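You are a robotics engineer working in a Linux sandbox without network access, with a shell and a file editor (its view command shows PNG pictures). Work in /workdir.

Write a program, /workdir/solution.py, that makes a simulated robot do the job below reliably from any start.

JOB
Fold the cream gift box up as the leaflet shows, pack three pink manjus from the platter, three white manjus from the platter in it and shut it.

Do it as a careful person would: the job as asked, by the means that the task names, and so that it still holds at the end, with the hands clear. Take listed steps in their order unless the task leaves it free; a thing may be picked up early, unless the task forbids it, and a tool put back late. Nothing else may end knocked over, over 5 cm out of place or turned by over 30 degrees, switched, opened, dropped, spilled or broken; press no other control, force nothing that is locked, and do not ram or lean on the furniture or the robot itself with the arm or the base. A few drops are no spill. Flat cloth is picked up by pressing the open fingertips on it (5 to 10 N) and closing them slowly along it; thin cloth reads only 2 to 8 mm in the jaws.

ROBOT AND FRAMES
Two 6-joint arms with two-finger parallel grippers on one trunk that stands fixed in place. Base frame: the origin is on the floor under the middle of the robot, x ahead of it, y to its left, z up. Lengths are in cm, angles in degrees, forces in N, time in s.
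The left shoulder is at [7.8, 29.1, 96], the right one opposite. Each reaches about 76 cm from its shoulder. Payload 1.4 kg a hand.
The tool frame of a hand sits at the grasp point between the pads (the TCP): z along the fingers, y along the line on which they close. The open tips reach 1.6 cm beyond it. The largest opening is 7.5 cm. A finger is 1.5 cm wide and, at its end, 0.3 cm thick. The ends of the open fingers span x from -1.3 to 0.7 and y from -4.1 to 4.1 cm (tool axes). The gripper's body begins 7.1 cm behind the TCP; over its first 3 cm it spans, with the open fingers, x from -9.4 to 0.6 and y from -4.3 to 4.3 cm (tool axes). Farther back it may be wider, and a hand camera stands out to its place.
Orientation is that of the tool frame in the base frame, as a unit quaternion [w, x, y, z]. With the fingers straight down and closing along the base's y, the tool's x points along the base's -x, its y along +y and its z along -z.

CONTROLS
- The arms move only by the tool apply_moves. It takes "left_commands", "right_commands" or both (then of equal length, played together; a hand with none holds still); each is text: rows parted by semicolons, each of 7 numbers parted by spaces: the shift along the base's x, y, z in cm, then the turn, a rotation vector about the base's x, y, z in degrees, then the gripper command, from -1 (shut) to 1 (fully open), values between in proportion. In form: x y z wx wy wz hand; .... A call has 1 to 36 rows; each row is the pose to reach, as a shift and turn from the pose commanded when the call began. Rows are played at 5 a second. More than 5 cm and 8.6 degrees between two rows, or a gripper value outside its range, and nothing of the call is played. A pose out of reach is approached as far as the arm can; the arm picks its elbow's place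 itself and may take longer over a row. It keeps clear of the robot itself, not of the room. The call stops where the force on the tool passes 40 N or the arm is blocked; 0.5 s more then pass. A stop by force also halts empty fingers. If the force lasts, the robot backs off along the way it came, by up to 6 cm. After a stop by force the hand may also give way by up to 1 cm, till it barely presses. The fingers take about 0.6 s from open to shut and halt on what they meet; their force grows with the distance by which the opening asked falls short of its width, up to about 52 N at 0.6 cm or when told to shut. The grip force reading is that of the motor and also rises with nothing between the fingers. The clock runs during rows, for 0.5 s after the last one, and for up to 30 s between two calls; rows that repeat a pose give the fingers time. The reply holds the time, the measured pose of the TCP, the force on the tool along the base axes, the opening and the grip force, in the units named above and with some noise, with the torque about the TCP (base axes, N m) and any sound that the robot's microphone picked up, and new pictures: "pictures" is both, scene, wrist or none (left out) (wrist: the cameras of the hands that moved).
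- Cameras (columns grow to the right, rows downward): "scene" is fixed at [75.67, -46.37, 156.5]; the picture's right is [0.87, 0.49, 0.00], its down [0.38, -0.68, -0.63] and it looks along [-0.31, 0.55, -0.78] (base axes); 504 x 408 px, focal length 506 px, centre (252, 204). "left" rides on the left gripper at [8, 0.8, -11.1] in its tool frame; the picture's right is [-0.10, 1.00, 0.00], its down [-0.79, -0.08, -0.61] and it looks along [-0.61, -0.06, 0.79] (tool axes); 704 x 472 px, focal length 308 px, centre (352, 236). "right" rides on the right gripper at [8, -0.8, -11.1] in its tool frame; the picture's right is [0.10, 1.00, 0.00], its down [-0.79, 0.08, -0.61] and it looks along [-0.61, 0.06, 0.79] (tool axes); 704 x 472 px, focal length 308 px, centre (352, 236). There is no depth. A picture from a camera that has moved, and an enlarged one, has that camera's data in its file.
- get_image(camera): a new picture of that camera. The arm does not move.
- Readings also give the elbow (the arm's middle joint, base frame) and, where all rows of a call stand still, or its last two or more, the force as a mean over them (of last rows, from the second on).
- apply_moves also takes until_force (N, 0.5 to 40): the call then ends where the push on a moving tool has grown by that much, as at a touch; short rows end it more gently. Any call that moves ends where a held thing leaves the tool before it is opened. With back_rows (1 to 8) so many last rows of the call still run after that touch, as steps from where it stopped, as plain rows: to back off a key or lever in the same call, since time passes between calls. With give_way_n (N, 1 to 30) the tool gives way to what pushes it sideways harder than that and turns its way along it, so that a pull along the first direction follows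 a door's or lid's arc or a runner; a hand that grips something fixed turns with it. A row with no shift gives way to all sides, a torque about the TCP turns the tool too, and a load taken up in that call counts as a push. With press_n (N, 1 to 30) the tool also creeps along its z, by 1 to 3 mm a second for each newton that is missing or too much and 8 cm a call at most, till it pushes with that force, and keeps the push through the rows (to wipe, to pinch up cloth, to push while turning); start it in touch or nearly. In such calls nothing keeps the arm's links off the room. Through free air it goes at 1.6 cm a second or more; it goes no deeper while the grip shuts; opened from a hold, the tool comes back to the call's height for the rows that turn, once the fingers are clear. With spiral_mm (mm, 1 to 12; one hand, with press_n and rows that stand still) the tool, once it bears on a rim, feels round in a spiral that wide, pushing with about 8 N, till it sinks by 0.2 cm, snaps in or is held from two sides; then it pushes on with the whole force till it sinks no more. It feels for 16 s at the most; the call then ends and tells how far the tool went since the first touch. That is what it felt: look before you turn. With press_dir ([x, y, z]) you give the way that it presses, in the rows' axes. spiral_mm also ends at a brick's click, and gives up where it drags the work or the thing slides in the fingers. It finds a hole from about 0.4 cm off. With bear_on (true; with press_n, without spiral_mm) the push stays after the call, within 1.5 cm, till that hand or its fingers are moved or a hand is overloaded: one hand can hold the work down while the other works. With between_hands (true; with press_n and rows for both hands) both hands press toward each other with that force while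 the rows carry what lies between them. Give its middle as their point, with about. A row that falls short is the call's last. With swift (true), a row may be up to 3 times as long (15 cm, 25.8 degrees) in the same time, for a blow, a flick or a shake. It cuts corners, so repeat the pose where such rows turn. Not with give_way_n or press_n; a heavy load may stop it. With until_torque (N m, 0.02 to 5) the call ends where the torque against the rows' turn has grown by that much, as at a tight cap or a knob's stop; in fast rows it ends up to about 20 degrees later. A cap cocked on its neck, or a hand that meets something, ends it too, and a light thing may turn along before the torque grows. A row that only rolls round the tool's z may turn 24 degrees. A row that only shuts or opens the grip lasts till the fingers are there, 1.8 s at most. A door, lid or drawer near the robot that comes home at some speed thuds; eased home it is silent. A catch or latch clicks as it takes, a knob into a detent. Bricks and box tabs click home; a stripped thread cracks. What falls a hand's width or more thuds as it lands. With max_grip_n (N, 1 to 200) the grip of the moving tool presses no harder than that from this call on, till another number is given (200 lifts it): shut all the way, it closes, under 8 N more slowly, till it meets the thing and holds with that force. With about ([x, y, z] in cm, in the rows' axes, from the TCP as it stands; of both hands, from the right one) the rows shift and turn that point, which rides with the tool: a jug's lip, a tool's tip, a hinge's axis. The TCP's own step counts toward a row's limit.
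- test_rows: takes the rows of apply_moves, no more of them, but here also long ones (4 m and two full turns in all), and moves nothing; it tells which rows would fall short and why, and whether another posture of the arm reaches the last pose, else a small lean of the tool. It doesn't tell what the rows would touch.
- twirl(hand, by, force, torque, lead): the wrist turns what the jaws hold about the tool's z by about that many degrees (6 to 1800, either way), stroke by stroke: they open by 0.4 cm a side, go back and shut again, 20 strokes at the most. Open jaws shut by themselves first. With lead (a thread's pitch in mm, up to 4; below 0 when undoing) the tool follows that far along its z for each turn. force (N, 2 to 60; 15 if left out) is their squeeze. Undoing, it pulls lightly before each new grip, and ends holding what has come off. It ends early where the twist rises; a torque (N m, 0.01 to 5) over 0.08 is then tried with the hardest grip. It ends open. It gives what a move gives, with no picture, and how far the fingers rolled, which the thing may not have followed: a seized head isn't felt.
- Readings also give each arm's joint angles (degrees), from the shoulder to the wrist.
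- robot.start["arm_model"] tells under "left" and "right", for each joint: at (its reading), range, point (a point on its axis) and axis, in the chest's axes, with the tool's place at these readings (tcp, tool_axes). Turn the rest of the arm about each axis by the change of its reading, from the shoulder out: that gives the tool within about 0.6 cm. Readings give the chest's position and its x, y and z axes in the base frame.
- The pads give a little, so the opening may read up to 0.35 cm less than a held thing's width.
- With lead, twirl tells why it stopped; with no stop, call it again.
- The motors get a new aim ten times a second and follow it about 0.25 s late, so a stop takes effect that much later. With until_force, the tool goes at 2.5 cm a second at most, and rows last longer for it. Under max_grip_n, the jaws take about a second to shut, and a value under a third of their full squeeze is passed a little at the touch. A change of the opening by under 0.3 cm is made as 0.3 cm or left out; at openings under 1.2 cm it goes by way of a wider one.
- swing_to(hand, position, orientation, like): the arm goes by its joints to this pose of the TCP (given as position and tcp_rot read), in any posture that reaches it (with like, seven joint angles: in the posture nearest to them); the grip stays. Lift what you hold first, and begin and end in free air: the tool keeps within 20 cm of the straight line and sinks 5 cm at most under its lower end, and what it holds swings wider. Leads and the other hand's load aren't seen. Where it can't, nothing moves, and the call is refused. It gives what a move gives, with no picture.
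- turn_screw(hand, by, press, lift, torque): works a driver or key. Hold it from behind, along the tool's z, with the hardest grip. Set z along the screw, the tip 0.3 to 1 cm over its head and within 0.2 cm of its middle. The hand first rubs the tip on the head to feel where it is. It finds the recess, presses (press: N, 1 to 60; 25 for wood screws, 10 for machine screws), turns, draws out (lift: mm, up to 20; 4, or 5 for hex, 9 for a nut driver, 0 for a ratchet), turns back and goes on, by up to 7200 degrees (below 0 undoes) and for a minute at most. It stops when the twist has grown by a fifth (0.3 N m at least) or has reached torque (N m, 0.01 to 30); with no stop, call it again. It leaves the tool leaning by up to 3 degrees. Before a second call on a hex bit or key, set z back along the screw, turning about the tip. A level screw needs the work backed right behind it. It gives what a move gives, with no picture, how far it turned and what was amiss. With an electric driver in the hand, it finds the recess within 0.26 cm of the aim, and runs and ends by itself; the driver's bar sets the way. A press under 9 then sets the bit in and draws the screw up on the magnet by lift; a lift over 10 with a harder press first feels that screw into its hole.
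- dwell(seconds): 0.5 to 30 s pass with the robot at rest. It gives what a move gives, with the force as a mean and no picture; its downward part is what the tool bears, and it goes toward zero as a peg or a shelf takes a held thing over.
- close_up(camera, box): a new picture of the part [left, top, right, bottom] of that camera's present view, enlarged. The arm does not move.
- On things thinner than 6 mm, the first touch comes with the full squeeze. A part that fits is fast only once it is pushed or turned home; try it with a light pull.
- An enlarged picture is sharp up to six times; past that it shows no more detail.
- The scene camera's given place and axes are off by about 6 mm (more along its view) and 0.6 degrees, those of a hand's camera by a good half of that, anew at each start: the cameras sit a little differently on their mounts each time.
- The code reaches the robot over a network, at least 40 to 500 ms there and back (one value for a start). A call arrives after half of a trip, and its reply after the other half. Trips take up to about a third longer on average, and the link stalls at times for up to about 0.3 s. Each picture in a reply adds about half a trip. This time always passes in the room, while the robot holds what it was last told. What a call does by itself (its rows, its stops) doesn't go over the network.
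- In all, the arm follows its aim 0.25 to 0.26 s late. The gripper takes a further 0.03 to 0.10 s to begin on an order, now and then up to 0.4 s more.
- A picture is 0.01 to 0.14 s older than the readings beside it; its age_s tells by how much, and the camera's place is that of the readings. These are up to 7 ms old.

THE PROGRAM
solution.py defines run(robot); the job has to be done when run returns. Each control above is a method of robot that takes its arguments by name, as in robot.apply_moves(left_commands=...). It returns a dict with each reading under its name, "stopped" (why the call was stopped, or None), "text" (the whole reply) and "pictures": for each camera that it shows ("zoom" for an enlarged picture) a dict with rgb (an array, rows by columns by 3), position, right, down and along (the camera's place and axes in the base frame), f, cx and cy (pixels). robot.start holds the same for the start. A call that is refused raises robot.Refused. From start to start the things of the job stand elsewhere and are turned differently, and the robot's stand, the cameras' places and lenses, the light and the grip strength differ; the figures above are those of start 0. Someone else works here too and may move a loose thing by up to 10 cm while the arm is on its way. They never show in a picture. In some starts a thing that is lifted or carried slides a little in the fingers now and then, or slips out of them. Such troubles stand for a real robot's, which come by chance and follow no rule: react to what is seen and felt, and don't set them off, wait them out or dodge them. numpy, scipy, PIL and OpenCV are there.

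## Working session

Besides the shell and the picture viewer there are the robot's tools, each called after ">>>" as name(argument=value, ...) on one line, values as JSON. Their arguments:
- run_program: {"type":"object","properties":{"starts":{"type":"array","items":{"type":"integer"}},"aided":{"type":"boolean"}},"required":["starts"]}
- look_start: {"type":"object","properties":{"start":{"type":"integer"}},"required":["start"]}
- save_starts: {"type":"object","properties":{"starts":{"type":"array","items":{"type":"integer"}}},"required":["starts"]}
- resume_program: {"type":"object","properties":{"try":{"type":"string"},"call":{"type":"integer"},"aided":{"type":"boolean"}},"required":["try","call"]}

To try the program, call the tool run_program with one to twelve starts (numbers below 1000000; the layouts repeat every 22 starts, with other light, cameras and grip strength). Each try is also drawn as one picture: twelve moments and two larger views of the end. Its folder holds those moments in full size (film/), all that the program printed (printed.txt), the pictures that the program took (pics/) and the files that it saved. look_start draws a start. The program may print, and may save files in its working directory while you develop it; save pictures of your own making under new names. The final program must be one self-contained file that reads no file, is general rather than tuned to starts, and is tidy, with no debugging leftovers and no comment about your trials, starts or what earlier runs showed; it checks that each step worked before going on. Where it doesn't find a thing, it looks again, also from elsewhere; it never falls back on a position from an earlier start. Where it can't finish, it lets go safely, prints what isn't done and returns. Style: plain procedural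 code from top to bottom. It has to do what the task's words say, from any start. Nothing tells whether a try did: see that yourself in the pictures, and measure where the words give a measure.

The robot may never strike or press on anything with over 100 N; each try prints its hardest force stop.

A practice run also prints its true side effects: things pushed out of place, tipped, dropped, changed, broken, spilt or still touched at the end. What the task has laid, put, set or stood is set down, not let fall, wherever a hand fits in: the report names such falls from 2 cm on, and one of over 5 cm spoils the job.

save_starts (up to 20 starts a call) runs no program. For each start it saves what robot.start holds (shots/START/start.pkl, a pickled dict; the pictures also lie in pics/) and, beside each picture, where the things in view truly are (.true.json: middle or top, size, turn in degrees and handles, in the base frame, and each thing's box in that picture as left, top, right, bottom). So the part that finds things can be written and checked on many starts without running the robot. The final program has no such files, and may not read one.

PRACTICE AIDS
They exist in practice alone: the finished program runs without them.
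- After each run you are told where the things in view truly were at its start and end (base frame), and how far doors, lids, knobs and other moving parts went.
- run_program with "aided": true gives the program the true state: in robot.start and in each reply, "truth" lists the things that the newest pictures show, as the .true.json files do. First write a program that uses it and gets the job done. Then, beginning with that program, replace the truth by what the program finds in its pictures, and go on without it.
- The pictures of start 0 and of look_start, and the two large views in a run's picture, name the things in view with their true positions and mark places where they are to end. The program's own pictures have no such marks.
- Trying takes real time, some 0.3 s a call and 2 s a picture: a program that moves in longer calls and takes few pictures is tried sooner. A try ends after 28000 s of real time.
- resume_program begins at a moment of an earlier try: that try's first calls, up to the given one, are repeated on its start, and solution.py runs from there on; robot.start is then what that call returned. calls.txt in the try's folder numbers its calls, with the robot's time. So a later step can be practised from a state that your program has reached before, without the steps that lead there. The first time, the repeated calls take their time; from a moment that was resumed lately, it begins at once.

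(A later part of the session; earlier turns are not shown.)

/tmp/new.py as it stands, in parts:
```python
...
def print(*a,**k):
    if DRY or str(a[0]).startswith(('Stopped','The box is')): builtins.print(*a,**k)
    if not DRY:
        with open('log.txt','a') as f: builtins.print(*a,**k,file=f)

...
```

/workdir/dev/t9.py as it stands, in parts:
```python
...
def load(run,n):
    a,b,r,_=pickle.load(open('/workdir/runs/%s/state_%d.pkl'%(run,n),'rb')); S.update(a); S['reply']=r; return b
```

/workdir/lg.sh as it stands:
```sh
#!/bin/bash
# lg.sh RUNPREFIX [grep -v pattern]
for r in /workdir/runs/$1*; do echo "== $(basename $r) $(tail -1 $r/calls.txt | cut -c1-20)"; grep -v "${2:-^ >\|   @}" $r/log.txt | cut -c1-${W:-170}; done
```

```bash
cd /workdir; cat src/1_core.py
```

```text
"""Fold a mailer gift box from its flat blank, pack six manjus in it and shut it.

Lengths are in cm, angles in degrees and forces in N. The box frame has its origin on the table
under the middle of the base panel, with x to the box's right and y from its front to its lid.
"""
import re
from contextlib import suppress
from functools import lru_cache
from itertools import product

import numpy as np
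import cv2
from scipy.ndimage import map_coordinates
from scipy.optimize import least_squares
from scipy.spatial.distance import cdist
from scipy.spatial.transform import Rotation

HANDS = ('left', 'right')
OTHER = {'left': 'right', 'right': 'left'}
SIDE = {'left': 1, 'right': -1}
TABLE = 72.0
JOINTS = [0, 1, 3, 4, 5, 6]
CHEST = np.array([0.0, 0.0, 96.0])
LAG = np.array([0.33, 0.8, 0.45, 0.35, 0.45, 0.3])
GIVE = np.degrees(1 / np.array([80.0, 80.0, 80.0, 10.0, 10.0, 10.0]))
MASSES = np.triu(np.ones((6, 6)))[:, 1:] * [0.137, 0.098, 0.044, 0.039, 0.088]
MASS_PLACES = (np.eye(6)[1:] + np.eye(6)[[2, 3, 3, 4, 5]]) / 2
TIP = np.array([0.0, 0.0, 1.6])
PALM = np.array([-9.0, 0.0, -7.1])
UP = np.array([0.0, 0.0, 1.0])
SKEW = np.cross(np.eye(3), np.eye(3)[:, None]).reshape(3, 9)
BEARING = np.array([[1, 1, 0], [-1, 1, 0], [0, 0, 2 ** 0.5]]) / 2 ** 0.5  # the box's axes when both arms reach it best
S = {}  # all that is known of the robot and the things on the table


class Trouble(Exception):
    """A step that could not be done."""


class NoRoom(Trouble):
    """The arms cannot get at the work where it lies."""


class Stop(Trouble):
    """The robot has ended a move before its last row."""


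class Slip(Stop):
    """What lay between the fingers has left them."""


# ---------------------------------------------------------------- geometry

def unit(v):
    v = np.array(v, float)
    return v / np.sqrt(dot(v, v))[..., None]


def dot(a, b):
    return (a * b).sum(-1)


def cross(a, b):
    return apply(skew(a), b)


def skew(v):
    return (v @ SKEW).reshape(*v.shape[:-1], 3, 3)


def apply(R, v):
    return (R @ np.asarray(v, float)[..., None])[..., 0]


def turn(v):
    """Rotation matrices of rotation vectors in degrees."""
    v = np.radians(v)
    K, a = skew(v), np.sqrt(dot(v, v) + 1e-16)[..., None, None]
    return np.eye(3) + np.sin(a) / a * K + 2 * (np.sin(a / 2) / a) ** 2 * K @ K


def rotvec(R):
    v = np.array([R[2, 1] - R[1, 2], R[0, 2] - R[2, 0], R[1, 0] - R[0, 1]]) / 2
    sine, cosine = np.sqrt(v @ v), (R[0, 0] + R[1, 1] + R[2, 2] - 1) / 2
    if cosine < -0.9:
        return np.degrees(Rotation.from_matrix(R).as_rotvec())
    return np.degrees(v * np.arctan2(sine, cosine) / max(sine, 1e-15))


def frame(z, x):
    """Tool axes from the fingers' direction and a hint for its x axis."""
    z = unit(z)
    x = unit(x - z * dot(z, x)[..., None])
    return np.stack([x, cross(z, x), z + 0 * x], -1)


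# ---------------------------------------------------------------- arm model

def chain(h, q):
    """Nominal TCP, tool axes, joint points and joint axes at one or many sets of angles."""
    m = S['arm'][h]
    R = turn(m['axis'] * (q - m['at'])[..., None])
    for j in range(1, 6):
        R[..., j, :, :] = R[..., j - 1, :, :] @ R[..., j, :, :]
    links = apply(R, np.diff(m['point'], axis=0, append=[m['tcp']]))
    ends = CHEST + m['point'][0] + np.cumsum(links, -2)
    return ends[..., 5, :], R[..., 5, :, :] @ m['axes'], ends - links, apply(R, m['axis'])


def gravity_torques(O, P, A):
    centres = MASS_PLACES @ P
    centres[..., 4, :] += 4 * O[..., 2]
    return cross(A, MASSES @ centres - MASSES.sum(1)[:, None] * P)[..., 2] * -1


def true_chain(h, q, cal=None):
    """As chain, with the joint offsets, the sag and the mounting found by calibration."""
    c = S['cal'][h] if cal is None else cal
    T, O, P, A = chain(h, q + c[0:6] + c[6:12] * gravity_torques(*chain(h, q)[1:]))
    R, pivot = turn(c[12:15]), np.array([40.0, 15.0, 72.0])
    shift = pivot + c[15:18] - R @ pivot
    return (T + O @ c[18:21]) @ R.T + shift, R @ O, P @ R.T + shift, A @ R.T


def solve(h, p, R, q, model=true_chain, rounds=40):
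    """Joint angles for a TCP pose, and how far they fall short of it."""
    lo, hi = S['arm'][h]['range']
    for _ in range(rounds):
        T, O, P, A = model(h, q)
        e = np.r_[p - T, 20 * np.radians(rotvec(R @ O.T))]
        if np.abs(e).max() < 0.005:
            break
        J = np.r_[cross(A, T - P).T, 20 * A.T]
        d = np.degrees(np.linalg.solve(J.T @ J + 0.3 * np.eye(6), J.T @ e))
        q = np.clip(q + d * min(1, 25 / np.abs(d).max()), lo + 1.5, hi - 1.5)
    return q, np.abs(e).max()


def joints(h):
    """Measured joint angles, with the play of the first joint taken off."""
    q = np.array(S['reply'][h + '_joint angles'])[JOINTS]
    q[0] -= 0.16 * np.tanh((S['sent'][h][0] - q[0]) / 0.1)
    return q


def pose(h):
    """Where the middle between the fingertips truly is, and the tool's axes."""
    T, O = true_chain(h, joints(h))[:2]
    return T + O @ TIP, O


# ---------------------------------------------------------------- motion

def begin(robot):
    S.update(robot=robot, reply=robot.start, arm={}, cal={}, mount={}, sent={}, command={}, aim={}, grip={},
             lag={}, push={}, things={}, manjus=[], angle={}, attempt=0, cramped=0, clicks=0, slack=1.2, holder=None,
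             pushed=np.zeros(3), unsure=set(), fixed=set(), dice=np.random.default_rng(1))
    for h in HANDS:
        m = robot.start['arm_model'][h]
        part = {k: np.array(m[k], float)[JOINTS] for k in ('at', 'point', 'axis', 'range')}
        S['arm'][h] = dict(at=part['at'], point=part['point'], axis=unit(part['axis']),
                           range=part['range'].T, tcp=np.array(m['tcp']),
                           axes=Rotation.from_matrix(np.array(m['tool_axes']).T).as_matrix())
        S['cal'][h] = CAL_MEAN.copy()
        S['grip'][h] = 7.5
        restart(h)


def restart(h, measured=None):
    """Take the measured pose as the commanded one, as the robot does at a stop."""
    S['sent'][h] = np.array(S['reply'][h + '_joint angles'])[JOINTS] if measured is None else measured
    S['command'][h] = chain(h, S['sent'][h])[:2]
    S['aim'][h] = S['sent'][h].copy()
    S['lag'][h], S['push'][h] = np.zeros(6), np.zeros(3)


def reset_command(h):
    """A stop leaves the commanded pose known only roughly; in free air, tell the robot what it is to be."""
    if h in S['unsure'] or np.linalg.norm(miss(h)) > 1.5:
        S['unsure'].discard(h)
        print('   off', h, miss(h))  #D
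        p, R = S['command'][h]
        call('swing_to', hand=h, position=p.tolist(), orientation=np.roll(Rotation.from_matrix(R).as_quat(), 1).tolist(),
             like=list(S['reply'][h + '_joint angles']))
        print('   reset', h, miss(h))  #D


def call(name, **arguments):
    try:
        reply = getattr(S['robot'], name)(**arguments)
    except S['robot'].Refused as refusal:
        raise Trouble('%s was refused: %s' % (name, refusal))
    if 'left_position' in reply:
        S['reply'] = reply
    S['clicks'] += sum(heard.count('click') for heard in re.findall(r'heard.*', reply['text']))
    return reply


def aim(h):
    """The fingertip pose that the hand was last sent to."""
    T, O = true_chain(h, S['aim'][h])[:2]
    return T + O @ TIP, O


def way(p=None, R=None, gap=None, push=None, **angle):
    """A waypoint: fingertip place, tool axes, opening and a force to exert. None keeps the last."""
    return dict(p=None if p is None else np.array(p, float), R=R, gap=gap, push=push, angle=angle)


def plan(paths, speed=3.0, spin=6.0):
    """Rows of joint angles, opening and force that lead through the waypoints of each hand."""
    rows = {h: [] for h in paths}
    last = {h: (*aim(h), S['grip'][h], S['push'][h], S['aim'][h]) for h in paths}
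    for i in range(max(len(v) for v in paths.values())):
        goal, n = {}, 1
        for h, path in paths.items():
            w = path[i] if i < len(path) else way()
            goal[h] = [old if w[k] is None else w[k] for k, old in zip(('p', 'R', 'gap', 'push'), last[h])]
            n = max(n, np.linalg.norm(goal[h][0] - last[h][0]) / speed,
                    np.linalg.norm(rotvec(goal[h][1] @ last[h][1].T)) / spin,
                    np.linalg.norm(np.subtract(goal[h][3], last[h][3])) / 2.0)
        n = int(np.ceil(n - 1e-3))
        for h in paths:
            p0, R0, gap0, push0, q = last[h]
            p1, R1, gap1, push1 = goal[h]
            for f in np.arange(1, n + 1) / n:
                R = turn(f * rotvec(R1 @ R0.T)) @ R0
                q, short = solve(h, p0 + f * (p1 - p0) - R @ TIP, R, q)
                if short > S['slack']:
                    print('   short', h, short, f, q, S['aim'][h], S['reply'][h + '_joint angles'], posture(h, p1, R1, 0))  #D
                    raise Trouble('the %s hand cannot reach %s' % (h, np.round(p1, 1)))
                rows[h].append((q, gap0 + f * (gap1 - gap0), push0 + f * (np.array(push1) - push0)))
            last[h] = (p1, R1, gap1, np.array(push1, float), q)
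    return rows


def led(h, q, push, point=TIP):
    """The joint angles to ask for so that the soft joints, at q, exert a force with a point of the hand."""
    T, O, P, A = chain(h, q)
    lo, hi = S['arm'][h]['range']
    torque = apply(cross(A, (T + O @ point)[..., None, :] - P), push) / 100
    return np.clip(q + torque * (GIVE + S['cal'][h][6:12]), lo + 1.1, hi - 1.1)


def asked(rows):
    """What to ask for in each row: the joints are led by their friction and force, in steps that a row allows."""
    last = {h: {key: S[key][h] for key in ('aim', 'lag', 'command')} for h in rows}
    for row in zip(*rows.values()):
        goal = {}
        for h, (q, gap, push) in zip(rows, row):
            lag = np.clip(last[h]['lag'] + 4 * (q - last[h]['aim']), -LAG, LAG)
            sent = led(h, q, push) + lag
            goal[h] = dict(sent=sent, aim=q, lag=lag, grip=gap, push=push, command=chain(h, sent)[:2])
        steps = {h: between(last[h]['command'], goal[h]['command']) for h in rows}
        n = int(max(max(np.linalg.norm(shift) / 4.8, np.linalg.norm(spin) / 8.3) for shift, spin in steps.values())) + 1
        for f in np.arange(1, n + 1) / n:
            yield {h: dict(goal[h], command=(last[h]['command'][0] + f * shift, turn(f * spin) @ last[h]['command'][1]))
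                   for h, (shift, spin) in steps.items()}
        last = goal


def between(start, end):
    """The shift and the turn from one pose to another."""
    return end[0] - start[0], rotvec(end[1] @ start[1].T)


def play(rows, hold=0, **options):
    """Send planned rows, and keep track of what the robot takes as commanded."""
    waiting = list(asked({h: r + r[-1:] * hold for h, r in rows.items()}))
    while waiting:
        batch, commands = waiting[:36], {}
        for h in rows:
            lines = [np.r_[(*between(S['command'][h], row[h]['command']), np.clip(row[h]['grip'] / 3.75 - 1, -1, 1))] for row in batch]
            commands[h + '_commands'] = '; '.join(' '.join('%.3f' % v for v in line) for line in lines)
        lagging = {h: np.array(S['reply'][h + '_joint angles'])[JOINTS] - S['aim'][h] for h in rows}
        aims = [dict(S['aim'])] * 3 + [{h: row[h]['aim'] for h in rows} for row in batch]
        reply = call('apply_moves', pictures='none', **commands, **options)
        short = re.search(r'out of reach[^:]*: rows? (\d+).*?short by ([\d.]+) cm and ([\d.]+)', reply['text'])
        slip = re.search(r'row (\d+).*held thing left', reply['stopped'] or '')
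        played = int((slip or short).group(1)) if slip or short else len(batch)
        for h in rows:
            for key, value in batch[played - 1][h].items():
                S[key][h] = value
        for h in HANDS if reply['stopped'] else ():
            restart(h, aims[played][h] + lagging[h] if slip and h in rows else None)
        S['unsure'].update(HANDS if reply['stopped'] else rows if short else ())
        if reply['stopped']: print('   joints', *[S['reply'][h + '_joint angles'] for h in rows], *[S['reply'][h + '_contact_force'] for h in rows], *[batch[-1][h]['sent'].round() for h in rows])  #D
        if slip:
            raise Slip('what was held has left the fingers')
        if reply['stopped'] or (short and float(short.group(2)) + float(short.group(3)) / 5 > S['slack']):
            raise Stop('the move ended early: %s' % (reply['stopped'] or 'out of reach'))
        waiting = waiting[played:]


def move(speed=3.0, spin=6.0, hold=0, options=None, **paths):
    """Lead one hand or both through waypoints, at so many cm and degrees a row."""
    paths = {h: w if isinstance(w, list) else [w] for h, w in paths.items()}
    if paths:
        play(plan(paths, speed, spin), hold, **(options or {}))


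def miss(h):
    """How far the fingertips are from where they were sent."""
    return aim(h)[0] - pose(h)[0]


def settle(h, within=0.25):
    """Take out what friction has left of a free hand's error."""
    p, R = aim(h)
    for _ in range(3):
        error = p - pose(h)[0]
        if np.linalg.norm(error) < within or np.linalg.norm(error) > 1.5:
            return
        move(hold=1, **{h: way(aim(h)[0] + 0.7 * error, R)})


# ---------------------------------------------------------------- calibration
# joint offsets, sag per N m, base turn and shift, tool shift, camera turn and shift
CAL_MEAN = np.r_[np.zeros(6), 0, 0.05, 0.03, 0.52, 0.6, 0, 0, -0.9, 0, 0, 0, 0.3, np.zeros(9)]
CAL_SPREAD = np.r_[1, 1, 1, 1.5, 1.5, 4, 1e-3, 0.02, 0.04, 0.1, 0.3, 1e-3, [0.6] * 3, [0.8] * 3, [0.1] * 3, [0.35] * 3, [0.35] * 3]


def camera_pose(h, q, cal=None):
    c = S['cal'][h] if cal is None else cal
    T, O = true_chain(h, q, c)[:2]
    R, t = S['mount'][h]
    return O @ turn(c[21:24]) @ R, T + O @ (t + c[24:27])
```

```bash
cd /workdir; cat dev/lg.sh; grep -n "blocked" runs/099_start31/log.txt | cut -c1-260 | head -30; grep -n "^@" runs/099_start31/log.txt | tail -15 | cut -c1-200
```

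```text
#!/bin/bash
# lg.sh run_start 'from-regex' lines [width]
grep -v '   @\|   off \|   reset ' /workdir/runs/${1%_*}_start${1#*_}/log.txt | awk -v p="$2" '$0~p{f=1} f' | sed -e 's/; the commanded pose.*//' -e 's/the move ended early: //' -e 's/\. /  /g' -e 's/\.\]/]/g' -e 's/  */ /g' | head -${3:-40} | cut -c1-${4:-150}
75:   # 236 stopped in row 8 (right hand): the arm was blocked; the commanded pose is now the measured one
89:   # 249 stopped in row 9 (right hand): the arm was blocked; the commanded pose is now the measured one
92:   # 251 stopped in row 8 (right hand): the arm was blocked (hand on something outside); the commanded pose is now the measured one
106:   # 281 stopped in row 9 (right hand): the arm was blocked (hand on something outside); the commanded pose is now the measured one
108:Trying to fold the tuck flap: the move ended early: stopped in row 9 (right hand): the arm was blocked (hand on something outside); the commanded pose is now the measured one
117:   # 303 stopped in row 12 (right hand): the arm was blocked (hand on something outside); the commanded pose is now the measured one
119:Trying to fold the tuck flap: the move ended early: stopped in row 12 (right hand): the arm was blocked (hand on something outside); the commanded pose is now the measured one
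127:   # 323 stopped in row 35 (right hand): the arm was blocked (hand on something outside); the commanded pose is now the measured one
129:Trying to fold the right wing: the move ended early: stopped in row 35 (right hand): the arm was blocked (hand on something outside); the commanded pose is now the measured one
141:   # 352 stopped in row 36 (right hand): the arm was blocked (hand on the other arm); the commanded pose is now the measured one
143:Trying to fold the right wing: the move ended early: stopped in row 36 (right hand): the arm was blocked (hand on the other arm); the commanded pose is now the measured one
159:   # 384 stopped in row 12 (right hand): the arm was blocked (hand on something outside); the commanded pose is now the measured one
161:Trying to fold the right wing: the move ended early: stopped in row 12 (right hand): the arm was blocked (hand on something outside); the commanded pose is now the measured one
169:   # 404 stopped in row 12 (right hand): the arm was blocked (hand on something outside); the commanded pose is now the measured one
171:Trying to fold the right wing: the move ended early: stopped in row 12 (right hand): the arm was blocked (hand on something outside); the commanded pose is now the measured one
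179:   # 424 stopped in row 12 (right hand): the arm was blocked (hand on something outside); the commanded pose is now the measured one
181:Trying to fold the right wing: the move ended early: stopped in row 12 (right hand): the arm was blocked (hand on something outside); the commanded pose is now the measured one
189:   # 444 stopped in row 12 (right hand): the arm was blocked (hand on something outside); the commanded pose is now the measured one
191:Trying to fold the right wing: the move ended early: stopped in row 12 (right hand): the arm was blocked (hand on something outside); the commanded pose is now the measured one
203:   # 471 stopped in row 7 (right hand): the arm was blocked (hand on something outside); the commanded pose is now the measured one
205:Trying to fold the right wing: the move ended early: stopped in row 7 (right hand): the arm was blocked (hand on something outside); the commanded pose is now the measured one
```

```bash
cd /workdir; sed -n 95,206p runs/099_start31/log.txt | sed -e 's/; the commanded pose.*//' -e 's/the move ended early: //' -e 's/\. /  /g' -e 's/\.\]/]/g' -e 's/  */ /g' | cut -c1-230
```

```text
 reset right [0.47 0.19 0.31]
 off left [-0.36 -0.43 0.38]
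 reset left [ 0.32 -0.11 0.21]
 = [262] look u21.1 v38.4 -44 q0.85 e[-0 -0] 0 rfe86 fw90 wt80 iw100
 @ 263 cpu 81 wall 1137
 > move the box l c0.0 base2.9 p[10 3 7] z[0 0] 
[268] moved L [-1.7 -9.5 3.3] e[-0 -0.1 -0.1] F[1 1 -2] g0.2 rfe=90 rs=90 box[-11.1 -11.7]0
 = [271] look u9.3 v26.2 -45 q0.82 e[-0 -0.2] 1
 @ 272 cpu 82 wall 1171
 > fold the tuck flap l c0.0 lf6.9 p[0 29 3] z[-0 -0.1] r c0.7 lbe1.1 p[-3 17 0] z[-0.1 0.4] ap1.3
[279] up L [-0.2 27.3 2 ] e[-0.2 -0.1 -0.7] F[-0 13 -0] g6.6 lf=25 box[0.8 0.4]1
 # 281 stopped in row 9 (right hand): the arm was blocked (hand on something outside)
 joints [-1.2, 58.7, 0.0, 73.1, 57.4, 82.1, -45.1] [69.7, 79.2, 0.0, 34.3, 34.6, 93.4, -85.2] [0.4, 0.4, -0.1] [-3.2, -5.3, 0.8] [ 0 59 75 64 77 -43] [ 69 89 38 43 90 -84]
Trying to fold the tuck flap: stopped in row 9 (right hand): the arm was blocked (hand on something outside)
 off left [ 0.4 0.15 -0.16]
 reset left [ 0.34 0.02 -0.11]
 off right [0.37 0.16 0.86]
 reset right [0.3 0.13 0.22]
 = [293] look u9.3 v26.1 -45 q0.82 e[ 0 -0.2] 1 lf8
 @ 294 cpu 86 wall 1252
 > fold the tuck flap l c0.2 lf6.9 p[6 29 4] z[0 -0.2] r c1.4 lbe0.9 p[6 17 0] z[0.2 0.5] ap0.7
[301] over L [6 23.6 3.2] e[0 -0.6 0.3] F[1 4 1] g3.8 lf=116 box[0.8 0.4]1
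 # 303 stopped in row 12 (right hand): the arm was blocked (hand on something outside)
 joints [4.8, 62.0, 0.0, 53.4, 72.3, 83.1, -38.3] [66.5, 73.1, 0.0, 50.3, 25.7, 108.0, -87.0] [-1.2, -0.6, 0.2] [-1.8, -5.1, 1.7] [ 5 60 54 72 83 -39] [ 66 84 54 40 96 -84]
Trying to fold the tuck flap: stopped in row 12 (right hand): the arm was blocked (hand on something outside)
 off left [-0.1 -0.08 -0.25]
 reset left [ 0.01 -0.07 -0.12]
 off right [ 0.77 -0.19 1.5 ]
 reset right [ 0.36 -0.22 0.09]
 = [315] look u8.9 v25.5 -44 q0.83 e[-0 -0.3] 0 lf70
 @ 316 cpu 89 wall 1337
 > fold the right wing l c0.0 lf3.2 p[12 19 3] z[-0.1 -0 ] r c2.5 robot1.1 p[-2 19 0] z[-0 0.7] ap0.6
 # 323 stopped in row 35 (right hand): the arm was blocked (hand on something outside)
 joints [12.3, 53.8, 0.0, 78.1, 51.8, 92.3, 60.7] [65.9, 69.9, 0.0, 59.7, -0.9, 113.9, -9.5] [0.1, -0.3, -0.1] [-2.1, -4.0, 0.8] [ 10 54 81 69 100 57] [ 65 80 64 17 110 -7]
Trying to fold the right wing: stopped in row 35 (right hand): the arm was blocked (hand on something outside)
 off left [ 1.26 -0.97 0.12]
 reset left [ 0.42 -0.1 0.36]
 off right [ 1.05 -0.06 1.42]
 reset right [ 0.4 -0.31 0.29]
 = [335] look u8.1 v24.7 -44 q0.77 e[-0 -0.2] 1 rlw1/9
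 @ 336 cpu 92 wall 1410
 > move the box l c0.0 base2.9 p[10 3 7] z[0 0] 
[341] moved L [11.5 4.2 3.3] e[-0.1 0.2 -0.1] F[-2 -1 0] g0.2 rlw=9 box[2.1 1.8]-0
 = [344] look u9.4 v26.2 -45 q0.78 e[-0 -0.3] 1 rlw1/9
 @ 345 cpu 93 wall 1434
 > fold the right wing l c0.2 lf3.3 p[12 19 3] z[-0.1 0 ] r c2.6 robot0.3 p[-2 17 0] z[0.2 0.7] ap0.5
 # 352 stopped in row 36 (right hand): the arm was blocked (hand on the other arm)
 joints [10.7, 54.9, 0.0, 76.1, 63.5, 97.4, 57.9] [69.7, 72.7, 0.0, 49.1, 14.7, 118.2, 32.7] [0.7, 0.1, 3.0] [-1.2, -3.9, 1.5] [ 10 57 78 72 101 56] [ 66 85 55 35 122 31]
Trying to fold the right wing: stopped in row 36 (right hand): the arm was blocked (hand on the other arm)
 off left [ 1.04 -0.63 0.13]
 reset left [0.52 0.08 0.56]
 # 360 right hand out of reach, approached as far as the arm can: row 5 (row 5: the arm would meet the robot's body; short by 1.0 cm and 0.0 degrees)
 # 361 right hand out of reach, approached as far as the arm can: row 1 (row 1: the arm would meet the robot's body; short by 1.0 cm and 0.0 degrees)
 # 362 right hand out of reach, approached as far as the arm can: row 1 (row 1: the arm would meet the robot's body; short by 1.0 cm and 0.0 degrees)
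 # 363 right hand out of reach, approached as far as the arm can: row 1 (row 1: the arm would meet the robot's body; short by 1.0 cm and 0.0 degrees)
 off right [-0.23 -0.05 5.78]
 reset right [ 0.38 -0.36 0.21]
 = [367] look u9.2 v25.2 -44 q0.78 e[-0.1 -0.2] 1 rlw79
 @ 368 cpu 97 wall 1511
 > move the box l c0.0 base2.9 p[10 3 7] z[0 0] 
[373] moved L [10.4 3.7 3.2] e[-0.1 0.2 -0.2] F[-1 -0 1] g0.2 rlw=77 box[1 1.2]-0
 = [376] look u9.3 v26.1 -45 q0.79 e[-0 -0.2] 1
 @ 377 cpu 99 wall 1537
 > fold the right wing l c0.0 lf3.0 p[10 21 6] z[-0.1 0 ] r c1.4 robot1.4 p[-7 15 0] z[-0.2 0.5] ap1.6
 # 384 stopped in row 12 (right hand): the arm was blocked (hand on something outside)
 joints [9.5, 55.9, 0.0, 72.8, 58.0, 93.5, 56.5] [69.2, 72.6, 0.0, 46.1, 17.6, 90.6, 1.3] [-0.3, -0.1, -1.2] [-1.6, -5.7, 1.6] [ 9 55 73 59 94 56] [69 84 51 34 92 1]
Trying to fold the right wing: stopped in row 12 (right hand): the arm was blocked (hand on something outside)
 off left [-0.11 0.02 -0.18]
 reset left [ 0.04 0.05 -0.05]
 off right [1 0.68 1.72]
 reset right [0.43 0.09 0.11]
 = [396] look u9.4 v25.7 -44 q0.81 e[-0 -0.2] 0 rlw79
 @ 397 cpu 101 wall 1598
 > fold the right wing l c1.0 lf3.6 p[10 19 6] z[-0.1 0 ] r c1.7 robot1.2 p[-2 18 0] z[0 0.6] ap1.3
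 # 404 stopped in row 12 (right hand): the arm was blocked (hand on something outside)
 joints [11.9, 53.2, 0.0, 78.1, 56.0, 93.3, 59.5] [69.1, 73.8, 0.0, 45.0, 18.3, 106.0, -4.1] [-0.8, 0.3, 0.1] [-1.4, -6.0, 2.4] [11 52 79 56 94 59] [ 68 86 49 34 101 -3]
Trying to fold the right wing: stopped in row 12 (right hand): the arm was blocked (hand on something outside)
 off left [ 0 -0.28 -0.36]
 reset left [ 0.06 -0 -0.1 ]
 off right [1 0.11 1.66]
 reset right [ 0.51 -0.41 0.4 ]
 = [416] look u9.3 v25.1 -44 q0.79 e[-0 -0.3] 1 rlw79
 @ 417 cpu 104 wall 1658
 > fold the right wing l c0.3 lf1.3 p[10 23 6] z[-0.1 0 ] r c0.7 robot2.1 p[-2 16 0] z[-0.1 0.4] ap1.7
 # 424 stopped in row 12 (right hand): the arm was blocked (hand on something outside)
 joints [7.9, 56.9, 0.0, 71.1, 59.1, 93.6, 55.9] [69.1, 74.4, 0.0, 40.8, 32.1, 92.7, -41.4] [0.3, -0.3, -0.6] [-3.0, -6.6, 1.1] [ 7 56 72 60 94 55] [ 68 86 45 46 90 -39]
Trying to fold the right wing: stopped in row 12 (right hand): the arm was blocked (hand on something outside)
 off left [-0.15 -0.14 -0.31]
 reset left [ 0.05 0.01 -0.1 ]
 off right [0.63 0.34 1.14]
 reset right [0.32 0.14 0.29]
 = [436] look u9.3 v24.7 -43 q0.81 e[-0 -0.3] 0 rlw79
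 @ 437 cpu 107 wall 1721
 > fold the right wing l c1.3 lf2.3 p[10 21 6] z[-0.1 -0.1] r c0.8 robot2.1 p[-2 16 0] z[-0.1 0.4] ap1.7
 # 444 stopped in row 12 (right hand): the arm was blocked (hand on something outside)
 joints [8.1, 57.3, 0.0, 71.7, 61.5, 88.4, 56.7] [69.2, 72.9, 0.0, 43.9, 30.7, 93.3, -41.3] [-0.2, 0.0, 0.0] [-2.8, -5.7, 1.4] [ 8 56 72 62 89 56] [ 69 84 48 44 90 -39]
Trying to fold the right wing: stopped in row 12 (right hand): the arm was blocked (hand on something outside)
 off left [-0.03 -0.14 -0.02]
 reset left [-0.05 -0.15 -0.11]
 off right [0.75 0.29 1.17]
 reset right [0.37 0.13 0.32]
 = [456] look u9.2 v24.3 -43 q0.81 e[-0 -0.3] 1 rlw79
 @ 457 cpu 109 wall 1780
 > move the box l c0.0 base2.9 p[10 3 7] z[0 0] 
[462] moved L [10.7 4.2 3.1] e[0 -0.1 -0.3] F[-2 -1 -0] g0.2 box[1.2 2.1]-1
 = [465] look u9.5 v26.0 -45 q0.79 e[ 0 -0.2] 1
 @ 466 cpu 111 wall 1806
 > fold the right wing l c0.3 lf3.6 p[10 19 6] z[-0.1 -0 ] r c1.4 robot1.5 p[-7 15 0] z[-0.2 0.5] ap1.6
 # 471 stopped in row 7 (right hand): the arm was blocked (hand on something outside)
 joints [69.1, 72.8, 0.0, 45.9, 18.4, 91.5, 1.2] [0.3, 0.5, -0.3] [69 77 47 22 91 1]
Trying to fold the right wing: stopped in row 7 (right hand): the arm was blocked (hand on something outside)
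 off left [-0.01 -0.01 -0.05]
```

```bash
cd /workdir; ls runs/099_start31 | head; sed -n '380,386p' runs/099_start31/calls.txt | cut -c1-1500; python3 - <<'E'
import pickle
s=pickle.load(open('shots/0/start.pkl','rb')) if __import__('os').path.exists('shots/0/start.pkl') else None
print(s['arm_model']['right']['range'] if s else None)
E
grep -c blocked runs/09[789]*/calls.txt runs/09[79]*/log.txt
```

```text
cal_44.pkl
calls.txt
f_6.pkl
film
film.png
log.txt
pics
printed.txt
solution.py
state_107.pkl
380 1045.4 s close_up
381 1046.4 s apply_moves
382 1048.5 s apply_moves
383 1052.2 s apply_moves
384 1056.0 s apply_moves
385 1057.7 s apply_moves
386 1058.7 s apply_moves
[[-148.0, 173.0], [-88.0, 118.0], [0.0, 0.0], [2.0, 175.0], [-88.0, 88.0], [2.0, 178.0], [-118.0, 118.0]]
runs/097_start44/calls.txt:0
runs/097_start47/calls.txt:0
runs/097_start48/calls.txt:0
runs/097_start49/calls.txt:0
runs/097_start50/calls.txt:0
runs/097_start51/calls.txt:0
runs/097_start52/calls.txt:0
runs/097_start54/calls.txt:0
runs/097_start55/calls.txt:0
runs/097_start56/calls.txt:0
runs/097_start57/calls.txt:0
runs/097_start62/calls.txt:0
runs/098_start100/calls.txt:0
runs/098_start101/calls.txt:0
runs/098_start102/calls.txt:0
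runs/098_start103/calls.txt:0
runs/098_start104/calls.txt:0
runs/098_start105/calls.txt:0
runs/098_start106/calls.txt:0
runs/098_start107/calls.txt:0
runs/098_start108/calls.txt:0
runs/098_start109/calls.txt:0
runs/098_start110/calls.txt:0
runs/098_start111/calls.txt:0
runs/099_start106/calls.txt:0
runs/099_start108/calls.txt:0
runs/099_start22/calls.txt:0
runs/099_start26/calls.txt:0
runs/099_start31/calls.txt:0
runs/099_start39/calls.txt:0
runs/097_start44/log.txt:2
runs/097_start47/log.txt:3
runs/097_start48/log.txt:2
runs/097_start49/log.txt:4
runs/097_start50/log.txt:2
runs/097_start51/log.txt:2
runs/097_start52/log.txt:2
runs/097_start54/log.txt:6
runs/097_start55/log.txt:2
runs/097_start56/log.txt:2
runs/097_start57/log.txt:2
runs/097_start62/log.txt:2
runs/099_start106/log.txt:2
runs/099_start108/log.txt:2
runs/099_start22/log.txt:2
runs/099_start26/log.txt:1
runs/099_start31/log.txt:21
runs/099_start39/log.txt:4
```

```bash
cd /workdir; cat src/3_room.py
```

```text
# ---------------------------------------------------------------- the hand as balls (x, [y,] z, radius in tool axes)
FINGER = np.array([(0.45, 1.45, 0.11), (-0.4, 1.45, 0.11), (0.3, 0, 0.25), (-1.7, 0, 0.25), (0.25, -1.3, 0.37),
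                   (-1.3, -1.3, 0.37), (-2.8, -1.3, 0.37), (0, -3, 0.7), (-2, -3, 0.7), (-3.9, -3, 0.7),
                   (-0.5, -5.9, 1.2), (-2.5, -5.5, 1.2), (-4.5, -5.1, 1.2), (-6.5, -5.7, 1.1), (-8.5, -6.2, 1.0)])
HAND = np.array([(x, s * r, z, r) for s in (1, -1) for x, z, r in FINGER]
                + [(x, y, -8.2, 1.3) for x in (-0.5, -3, -5.7, -8.3) for y in (-3.2, -1.1, 1.1, 3.2)]
                + [(-4.4, 0, z, 3.0) for z in (-11, -14, -17, -20)] + [(-7.8, 0, -10.3, 1.4)]
                + [(x, y, -8.2, 1.0) for x in (-1.5, -7.3) for y in (-4.7, 4.7)]
                + [(x, 0, -12.3, 0.8) for x in (0, 2, 4, 6)] + [(8.7, 0, -12.2, 1.9)])
ON_FINGER = np.arange(len(HAND) + 10) < 2 * len(FINGER)
ON_PALM = np.r_[HAND[:, 2] == -8.2, [False] * 10]
SLIDE = np.outer(np.sign(HAND[:, 1]) * (1 * ON_FINGER[:-10] - (np.abs(HAND[:, 1]) > 4.5)), [0, 0.5, 0])
MARGIN = np.r_[np.where(HAND[:, 2] < -10.5, 1.0, 1.8), [1.0] * 10]
RADII = np.r_[HAND[:, 3], 3.8, np.linspace(4, 5, 9)]
BULK = [10, 14, 25, 29, 30, 33, 42, 45, 47, 49, 56, 59, 60, 62, 64, 66]


def balls(h, q, gap, model=true_chain):
    """Centres of the balls that make up the hand and the forearm."""
    T, O, P, _ = model(h, q)
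    local = HAND[:, :3] + np.asarray(gap)[..., None, None] * SLIDE
    wrist, z = P[..., 4, :], O[..., 2]
    motor = wrist + 2 * unit(cross(z, cross(wrist - P[..., 5, :], z)))
    forearm = P[..., 3:4, :] + np.linspace(0, 1, 9)[:, None] * (P[..., 2:3, :] - P[..., 3:4, :])
    return np.concatenate([T[..., None, :] + local @ O.swapaxes(-1, -2), motor[..., None, :], forearm], -2)


def box_distance(points, half):
    d = np.maximum(np.abs(points) - half, 0)
    return np.sqrt(dot(d, d))


# ---------------------------------------------------------------- finding room
BAR = np.array([(4, 0, 83.9), (12, 42, 2.4)])
WHY = [0]  #D


def radial(h, p):
    return unit((p - [6, SIDE[h] * 30, 0]) * [1, 1, 0])


def from_shoulder(h, p):
    return np.linalg.norm(p[:2] - [6, SIDE[h] * 30])


def tool(h, p, pitch, side=0, roll=0):
    """Tool axes pitched away from the shoulder, leant sideways and rolled."""
    r = radial(h, p)
    return turn(side * r) @ turn(-pitch * cross(UP, r)) @ frame(-UP, -r) @ turn(np.multiply.outer(roll, UP))


def rough_posture(h, p, R):
    """Joint angles for fingertip poses by the arm's plain geometry, or None where it is too short."""
    wrist, z = p + R @ [-4.4, 0, -18.3], R[..., 2]
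    r = radial(h, wrist)
    across = cross(UP, r)
    link = unit(z - across * dot(z, across)[..., None])
    d = wrist - 7.4 * link - [6, SIDE[h] * 30, 96] - 2 * r
    cosine = (dot(d, d) - 26.4 ** 2 - 25.2 ** 2) / (2 * 26.4 * 25.2)
    if np.abs(cosine).max() > 0.985:
        return None
    bend = np.arccos(cosine)
    shoulder = np.arctan2(dot(d, r), d[..., 2]) - np.arctan2(25.2 * np.sin(bend), 26.4 + 25.2 * cosine)
    pitch = np.arctan2(dot(link, r), link[..., 2]) % (2 * np.pi)
    axis = cross(link, across)
    q = np.stack([-SIDE[h] * np.arctan2(r[..., 1], r[..., 0]), shoulder, bend + 0.24, pitch - shoulder - bend - 0.24,
                  np.arccos(-SIDE[h] * dot(z, across)),
                  -SIDE[h] * np.arctan2(dot(R[..., 1], axis), -dot(R[..., 0], axis))], -1)
    return np.degrees(q) - S['cal'][h][:6]


def posture(h, p, R, spare=(5, 5, 5, 5, 5, 3)):
    """Joint angles for fingertip poses, or None where one of them is out of reach."""
    lo, hi = S['arm'][h]['range']
    q = rough_posture(h, p, R)
    if q is None or np.any(q < lo - 5) or np.any(q > hi + 5):
        return None
    T, O = true_chain(h, q)[:2]
    q = rough_posture(h, 2 * p - T - O @ TIP, R @ O.swapaxes(-1, -2) @ R)
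    return q if q is not None and np.all(q > lo + spare) and np.all(q < hi - spare) else None


@lru_cache(maxsize=512)
def slabs(angles):
    """Axes and middles of the panels in the box frame."""
    poses = panel_poses(dict(angles))
    return np.array([R for R, _ in poses.values()]), np.array([t + R @ MIDDLES[k] for k, (R, t) in poses.items()])


def clearance(h, q, gap, angles=({},), touch=(), push=None):
    """The room that the arm has to the robot, the table and the things on it at each posture; and its balls."""
    true, asked = balls(h, q, gap), balls(h, q if push is None else led(h, q, push), gap, chain)
    free = {False: -RADII, True: 99 * ON_FINGER - RADII}
    room = {'robot': np.minimum(box_distance(asked - BAR[0], BAR[1]) - MARGIN, box_distance(true - BAR[0], BAR[1]) - 0.5) - RADII,
            'post': (box_distance(asked - [6, SIDE[h] * 30, 91], [1.5, 1.5, 5]) - 5.2 - RADII)[:, :-4],
            'table': true[..., 2] - TABLE + free['table' in touch]}
    for name, (centre, axes, half) in S['things'].items():
        room[name] = box_distance((true - centre) @ axes, half) + free[name in touch]
    if S['manjus']:
        d = true[:, :, None] - np.array([m['at'] for m in S['manjus']])
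        beside = np.maximum(np.hypot(d[..., 0], d[..., 1]) - 0.9, 0)
        room['manjus'] = np.hypot(beside, d[..., 2]).min(-1) - 1.4 - RADII
    room = {name: r.min(-1) for name, r in room.items()}
    if 'box' in S:
        o, B = S['box']
        R, t = map(np.array, zip(*[slabs(tuple({**S['angle'], **angle}.items())) for angle in angles]))
        away = box_distance((((true - o) @ B)[:, None] - t[:, :, None]) @ R, HALVES[:, None]) - RADII
        flat = (R[..., 2, 2] > 0.99) & (t[..., 2] < 0.5) & ('table' in touch)
        away += 99 * (flat | [name in touch for name in PANELS])[..., None] * ON_FINGER
        away += 1.2 * ('palm' in touch) * np.isin(list(PANELS), ('fw', 'wt', 'iw', 'rfe', 'lfe'))[:, None] * ON_PALM
        room.update(zip(PANELS, away.min(-1).T))
    WHY[0] = min((r.min(), k) for k, r in room.items())  #D
    return np.min(list(room.values()), 0), np.array([true, asked])


def apart(a, b, some=slice(None)):
    """The room between two arms, for each posture of the second."""
    a, b, r = a[:, :, some], b[:, :, some], RADII[some]
    gaps = [(cdist(b[i].reshape(-1, 3), a[i].reshape(-1, 3)) - np.tile(r, a.shape[1])).min(1) for i in (0, 1)]
    return (np.minimum(gaps[0] - 0.7, gaps[1] - 2.0).reshape(-1, len(r)) - r).min(1)


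def rate(h, path, touch):
    """The least room along a path, and the balls that the arm fills on it."""
    q = posture(h, np.array([w['p'] for w in path]), np.array([w['R'] for w in path]))
    if q is None:
        return -99.0, None
    push = np.array([np.zeros(3) if w['push'] is None else w['push'] for w in path])
    room, filled = clearance(h, q, [w['gap'] for w in path], [w['angle'] for w in path], touch, push)
    return room.min(), filled


def ranked(options, enough=1.5, keep=200):
    """Options (cost, hand, path, what may be touched) that have room, best first by room less cost."""
    found = []
    for cost, h, path, touch in sorted(options, key=lambda o: o[0]):
        room, filled = rate(h, path, touch)
        if room > -0.3:
            cost += 0.5 * min(S['attempt'], 2) * S['dice'].random()
            found.append(dict(cost=cost, hand=h, path=path, room=min(room, enough), balls=filled))
            found[-1]['why'] = WHY[0]  #D
        if len(found) >= keep:
            break
    return sorted(found, key=lambda o: o['cost'] - o['room'])


def choose(options, what):
    found = ranked(options)
    if not found:
        raise NoRoom('no room to ' + what)
    debug(what, found[0])  #D
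    return found[0]


def choose_pair(options, helpers, what, extra=lambda a, b: 0.0):
    """The best working path together with a place for the other hand."""
    best, support = (-99.0,), {}
    for a in ranked(options):
        h = OTHER[a['hand']]
        if h not in support:
            support[h] = ranked(helpers(h), keep=600)
        if a['room'] - a['cost'] <= best[0] or not support[h]:
            continue
        bounds = apart(a['balls'][:, ::-3], np.stack([b['balls'][:, -2] for b in support[h]], 1), BULK)
        for b, bound in zip(support[h], bounds):
            room, cost = min(a['room'], b['room']), a['cost'] + b['cost']
            if bound > -0.3 and min(room, bound) - cost > best[0] and min(room, bound) - cost - extra(a, b) > best[0]:
                room = min(room, apart(a['balls'], b['balls'][:, -3:]).min())
                if room > -0.3:
                    best = max(best, (room - cost - extra(a, b), a, b), key=lambda o: o[0])
    if len(best) == 1:
        raise NoRoom('no room to ' + what)
    debug(what, *best[1:])  #D
    return best[1:]


def joint_rows(h, stops, gap):
    """Rows that lead through the given joint angles."""
    rows = []
    for a, b in zip(stops, stops[1:]):
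        marks = [chain(h, a + f * (b - a)) for f in np.linspace(0, 1, 5)]
        steps = max(max(np.linalg.norm(u[0] - v[0]) / 3.0, np.linalg.norm(rotvec(u[1] @ v[1].T)) / 6.0)
                    for u, v in zip(marks, marks[1:]))
        n = max(1, int(np.ceil(4 * steps)))
        rows += [(a + f * (b - a), gap, np.zeros(3)) for f in np.arange(1, n + 1) / n]
    return rows


def exact(h, p, R):
    q = posture(h, p, R, spare=2.0)
    if q is not None:
        q, short = solve(h, p - R @ TIP, R, q)
        if short < 0.1:
            return q
    return None


def route(h, goal, gap):
    """Rows that lead to the given joint angles with the most room, and by how much they graze something."""
    start, k, dice = S['aim'][h], OTHER[h], S['dice']
    other = clearance(k, S['aim'][k][None], S['grip'][k], push=S['push'][k])[1]
    lo, hi = S['arm'][h]['range']

    def raised(q, height):
        T, R = true_chain(h, q)[:2]
        p = T + R @ TIP
        rise = max(0.0, TABLE + height - p[2])
        found = (exact(h, p + rise * UP - back * rise * radial(h, p), R) for back in (0.0, 0.5, 1.0) if rise)
        return [q for q in found if q is not None][:1]

    def judged(stops):
        rows = joint_rows(h, [start] + stops + [goal], gap)
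        room, filled = clearance(h, np.array([start] + [row[0] for row in rows]), gap)
        room, steps = np.minimum(room, apart(other, filled)), 0.4 * np.arange(len(room))
        lack = np.maximum(np.minimum(2.0, np.minimum(room[0] + steps, room[-1] + steps[::-1])) - room, 0)
        return dict(cost=lack.max() + 0.1 * lack.sum() + 0.01 * len(rows), lack=lack.max(), stops=stops, rows=rows,
                    graze=min(room[0], room[-1], 0) - room.min())

    best = judged([])
    for via, height in product(([], [exact(h, *parked(h))]), (8, 12, 17, 23)):
        if best['lack'] > 0.2:
            best = min(best, judged(raised(start, height) + via + raised(goal, height)), key=lambda o: o['cost'])
    for _ in range(250):
        if best['lack'] > 0.3:
            stops, i = list(best['stops']), dice.integers(len(best['stops']) + 1)
            a, b = ([start] + stops + [goal])[i:i + 2]
            moved = i < len(stops) and dice.random() < 0.6
            q = b if moved else a + dice.random() * (b - a)
            stops[i:i + moved] = [np.clip(q + dice.normal(size=6) * dice.random() * [8, 8, 10, 14, 16, 25], lo + 3, hi - 3)]
            best = min(best, judged(stops), key=lambda o: o['cost'])
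    if best['lack'] > 0.5: print('   travel lack', h, round(best['lack'], 1), round(best['graze'], 1))  #D
    return best['rows'], best['graze']


def travel(h, p, R, gap=None, check=None, graze=0.3):
    """Bring a hand through free air to a fingertip pose, with a check shortly before it is there."""
    goal = exact(h, p, R)
    if goal is None:
        raise Trouble('the %s hand cannot reach %s' % (h, np.round(p, 1)))
    if S['push'][h].any():
        move(**{h: way(push=np.zeros(3))})
    rows, grazes = route(h, goal, S['grip'][h] if gap is None else gap)
    if grazes > graze:
        raise Trouble('no free way for the %s hand' % h)
    if check:
        T, O = true_chain(h, np.array([row[0] for row in rows]))[:2]
        far = max(1, np.sum(np.linalg.norm(T + O @ TIP - p, axis=1) > 3))
        play({h: rows[:far]})
        check()
        rows = rows[far:]
    play({h: rows})


def parked(h, aside=0.0):
    p = np.array([28.0, 48, 88] if h == 'left' else [24.0, -44, 88]) + aside * np.array([-14, 10 * SIDE[h], 3])
    return p, tool(h, p, 15)


def park(*hands, aside=0.0):
    for h in hands:
        if np.linalg.norm(aim(h)[0] - parked(h, aside)[0]) > 1:
            travel(h, *parked(h, aside), graze=2.0)
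        reset_command(h)


def withdraw():
    """Stop pushing, let go of the card and take the hands away, last the one that holds the box down."""
    def press(h):
        if not S['push'][h].any():
            move(**{h: way(push=-10 * UP)})

    def relax(h):
        if h in low or S['push'][h].any():
            move(speed=1.0, **{h: way(*pose(h), push=np.zeros(3))})

    def let_go(h):
        if h in low and 0.15 < S['reply'][h + '_finger_gap'] < wide[h] - 0.4:
            move(hold=4, **{h: way(gap=wide[h])})

    def lift(h):
        p, R = aim(h)
        rise = np.clip(TABLE + 11 - p[2], 2, 8)
        ends = [p + rise * (unit(UP - R[:, 2]) - back * radial(h, p)) for back in (0, 0.3, 0.6)]
        for end in [end for end in ends if h in low and exact(h, end, R) is not None][:1]:
            move(speed=1.0, options=dict(max_grip_n=200), **{h: way(end)})
            low.remove(h)

    holder, S['holder'], S['slack'] = S['holder'], None, 6.0
    low = [h for h in HANDS if pose(h)[0][2] < TABLE + 14]
    wide = {h: min(7.5, S['reply'][h + '_finger_gap'] + (4 if holder else 2)) for h in HANDS}
    first, second = sorted(HANDS, key=lambda h: (h == holder, -pose(h)[0][2]))
    order, steps = (relax, let_go, let_go, let_go, lift, lift, park), [] if holder else [(relax, second)]
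    for step in order:
        steps += [(press, second)] * bool(holder) + [(step, first)]
    for step, h in steps + [(step, second) for step in order] + [(park, first)]:
        try:
            step(h)
        except Trouble as trouble:
            print('While withdrawing: %s' % trouble)
    S['slack'] = 1.2
```

```bash
cd /workdir; ls runs/099_start31/film | head -20; ls runs/099_start31/pics | tail -40 | tr '\n' ' '; grep -h "blocked" runs/0[89]*/log.txt | grep '^   #' | sed -e 's/.*hand): //' -e 's/;.*//' | sort | uniq -c; cat dev/hooks.py | head -80
```

```text
00_0s.png
01_25s.png
02_74s.png
03_114s.png
04_175s.png
05_298s.png
06_424s.png
07_662s.png
08_783s.png
09_921s.png
10_1140s.png
11_1283s.png
426_zoom.json 426_zoom.png 427_zoom.json 427_zoom.png 430_zoom.json 430_zoom.png 447_zoom.json 447_zoom.png 448_zoom.json 448_zoom.png 451_zoom.json 451_zoom.png 467_zoom.json 467_zoom.png 468_zoom.json 468_zoom.png 472_zoom.json 472_zoom.png 488_zoom.json 488_zoom.png 489_zoom.json 489_zoom.png 492_zoom.json 492_zoom.png 509_zoom.json 509_zoom.png 510_zoom.json 510_zoom.png 512_zoom.json 512_zoom.png 518_zoom.json 518_zoom.png 519_zoom.json 519_zoom.png 522_zoom.json 522_zoom.png 533_zoom.json 533_zoom.png 534_zoom.json 534_zoom.png      88 the arm was blocked
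      1 the arm was blocked (arm near the robot's body)
     62 the arm was blocked (hand on something outside)
      1 the arm was blocked (hand on the other arm)

# ======== dev helpers
import pickle, os, glob, time
from collections import Counter
np.set_printoptions(precision=2, suppress=True, linewidth=200)
D={'n':0,'T':{},'M':[],'shown':{}}
DRY=globals().get('DRY',False)
_call=call
def note(r):
    t=r.get('truth')
    if t:
        for x in t:
            if 'manju' in x['name']: continue
            k=x['name'].replace('cream gift box','').strip() or 'box'
            if 'now' in x: k=''.join(w[0] for w in k.split())
            D['T'][k]=dict(x,n=D['n'])
        D['M']=[x for x in t if 'manju' in x['name']]
def call(name,**k):
    r=_call(name,**k); D['n']+=1; note(r)
    if name not in ('close_up','get_image'):
        for l in r['text'].split('\n'):
            if l and not l.startswith(('clock','left_','right_','chest','left joints allow','right joints allow','stops so far')): print('   #',D['n'],l[:200])
    return r
def dump(tag,extra=None):
    if not DRY: pickle.dump(({a:b for a,b in S.items() if a not in('robot','reply')},D,{a:b for a,b in S['reply'].items() if a not in('pictures','truth')},extra),open('%s_%d.pkl'%(tag,D['n']),'wb'))
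def resumed(robot,steps):
    if not RESUME or (robot.start['clock']<1 and not DRY): note(robot.start); return steps[:globals().get('LAST',9)]
    for run,n,first in RESUME if isinstance(RESUME,list) else [RESUME]:
        a,b,r,_=pickle.load(open(glob.glob('/workdir/runs/%s/'%run)[0]+'state_%d.pkl'%n,'rb'))
        if np.abs(np.subtract(r['right_joint angles'],robot.start['right_joint angles'])).max()<0.5 and abs(r['clock']-robot.start['clock'])<8: break
    S.update(a); D.update(b); D['shown']={}
    if DRY: S['reply']=r
    return first if isinstance(first,list) else steps[first:]
def tbox():
    b=D['T']['box']; return np.array([b['centre'][0],b['centre'][1],72.0]),turn([0,0,b['yaw']])
def angles():
    return ' '.join(f"{k}={v['now']:.0f}" for k,v in D['T'].items() if 'now' in v and v['n']==D['n'] and abs(v['now']-D['shown'].get(k,0))>0.9 and not D['shown'].update({k:v['now']}))
def show(tag='',hands=HANDS):
    if DRY: return
    r=S['reply']; o,B=S['box']; s=f"[{D['n']}] {tag}"
    for h in hands:
        p,R=pose(h); a,Ra=aim(h)
        s+=f" {h[0].upper()} {(B.T@(p-o)).round(1)} e{(B.T@(p-a)).round(1)} F{(B.T@r[h+'_contact_force']).round(0)} g{r[h+'_finger_gap']:.1f}"
    b=D['T'].get('box')
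    print(re.sub(' +',' ',s).replace('[ ','['),angles(),(f"box{(B.T@(np.array(b['centre'])-o)).round(1)[:2]}{b['yaw']-rotvec(B)[2]:.0f}" if b and b['n']==D['n'] else ''))
def debug(what,*os):
    o,B=S['box']
    print(re.sub(' +',' ',' > '+what+' '+' '.join(f"{a['hand'][0]} c{a['cost']:.1f} {a['why'][1]}{a['why'][0]:.1f} p{(B.T@(a['path'][0]['p']-o)).round(0)} z{(B.T@a['path'][0]['R'][:,2]).round(1)[:2]}" for a in os)).replace('[ ','['),'ap%.1f'%apart(os[0]['balls'],os[1]['balls'][:,-3:]).min() if len(os)>1 and what!='pack' else '')
_ranked=ranked
def ranked(options, enough=1.5, keep=200):
    out=_ranked(options, enough, keep)
    if not out and DRY and globals().get('WHYALL'):
        c=Counter(); best={}
        for cost,h,path,touch in options[:600]:
            WHY[0]=(0,'reach'); r,_=rate(h,path,touch); k=h[0]+':'+WHY[0][1]; c[k]+=1; best[k]=max(best.get(k,-99),r)
        print('   why',len(out),'of',len(options),*[f'{k} n{n} {best[k]:.1f};' for k,n in c.most_common(6)])
    return out
import builtins
def print(*a,**k):
    if DRY or str(a[0]).startswith(('Stopped','The box is')): builtins.print(*a,**k)
    if not DRY:
        with open('log.txt','a') as f: builtins.print(*a,**k,file=f)
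```

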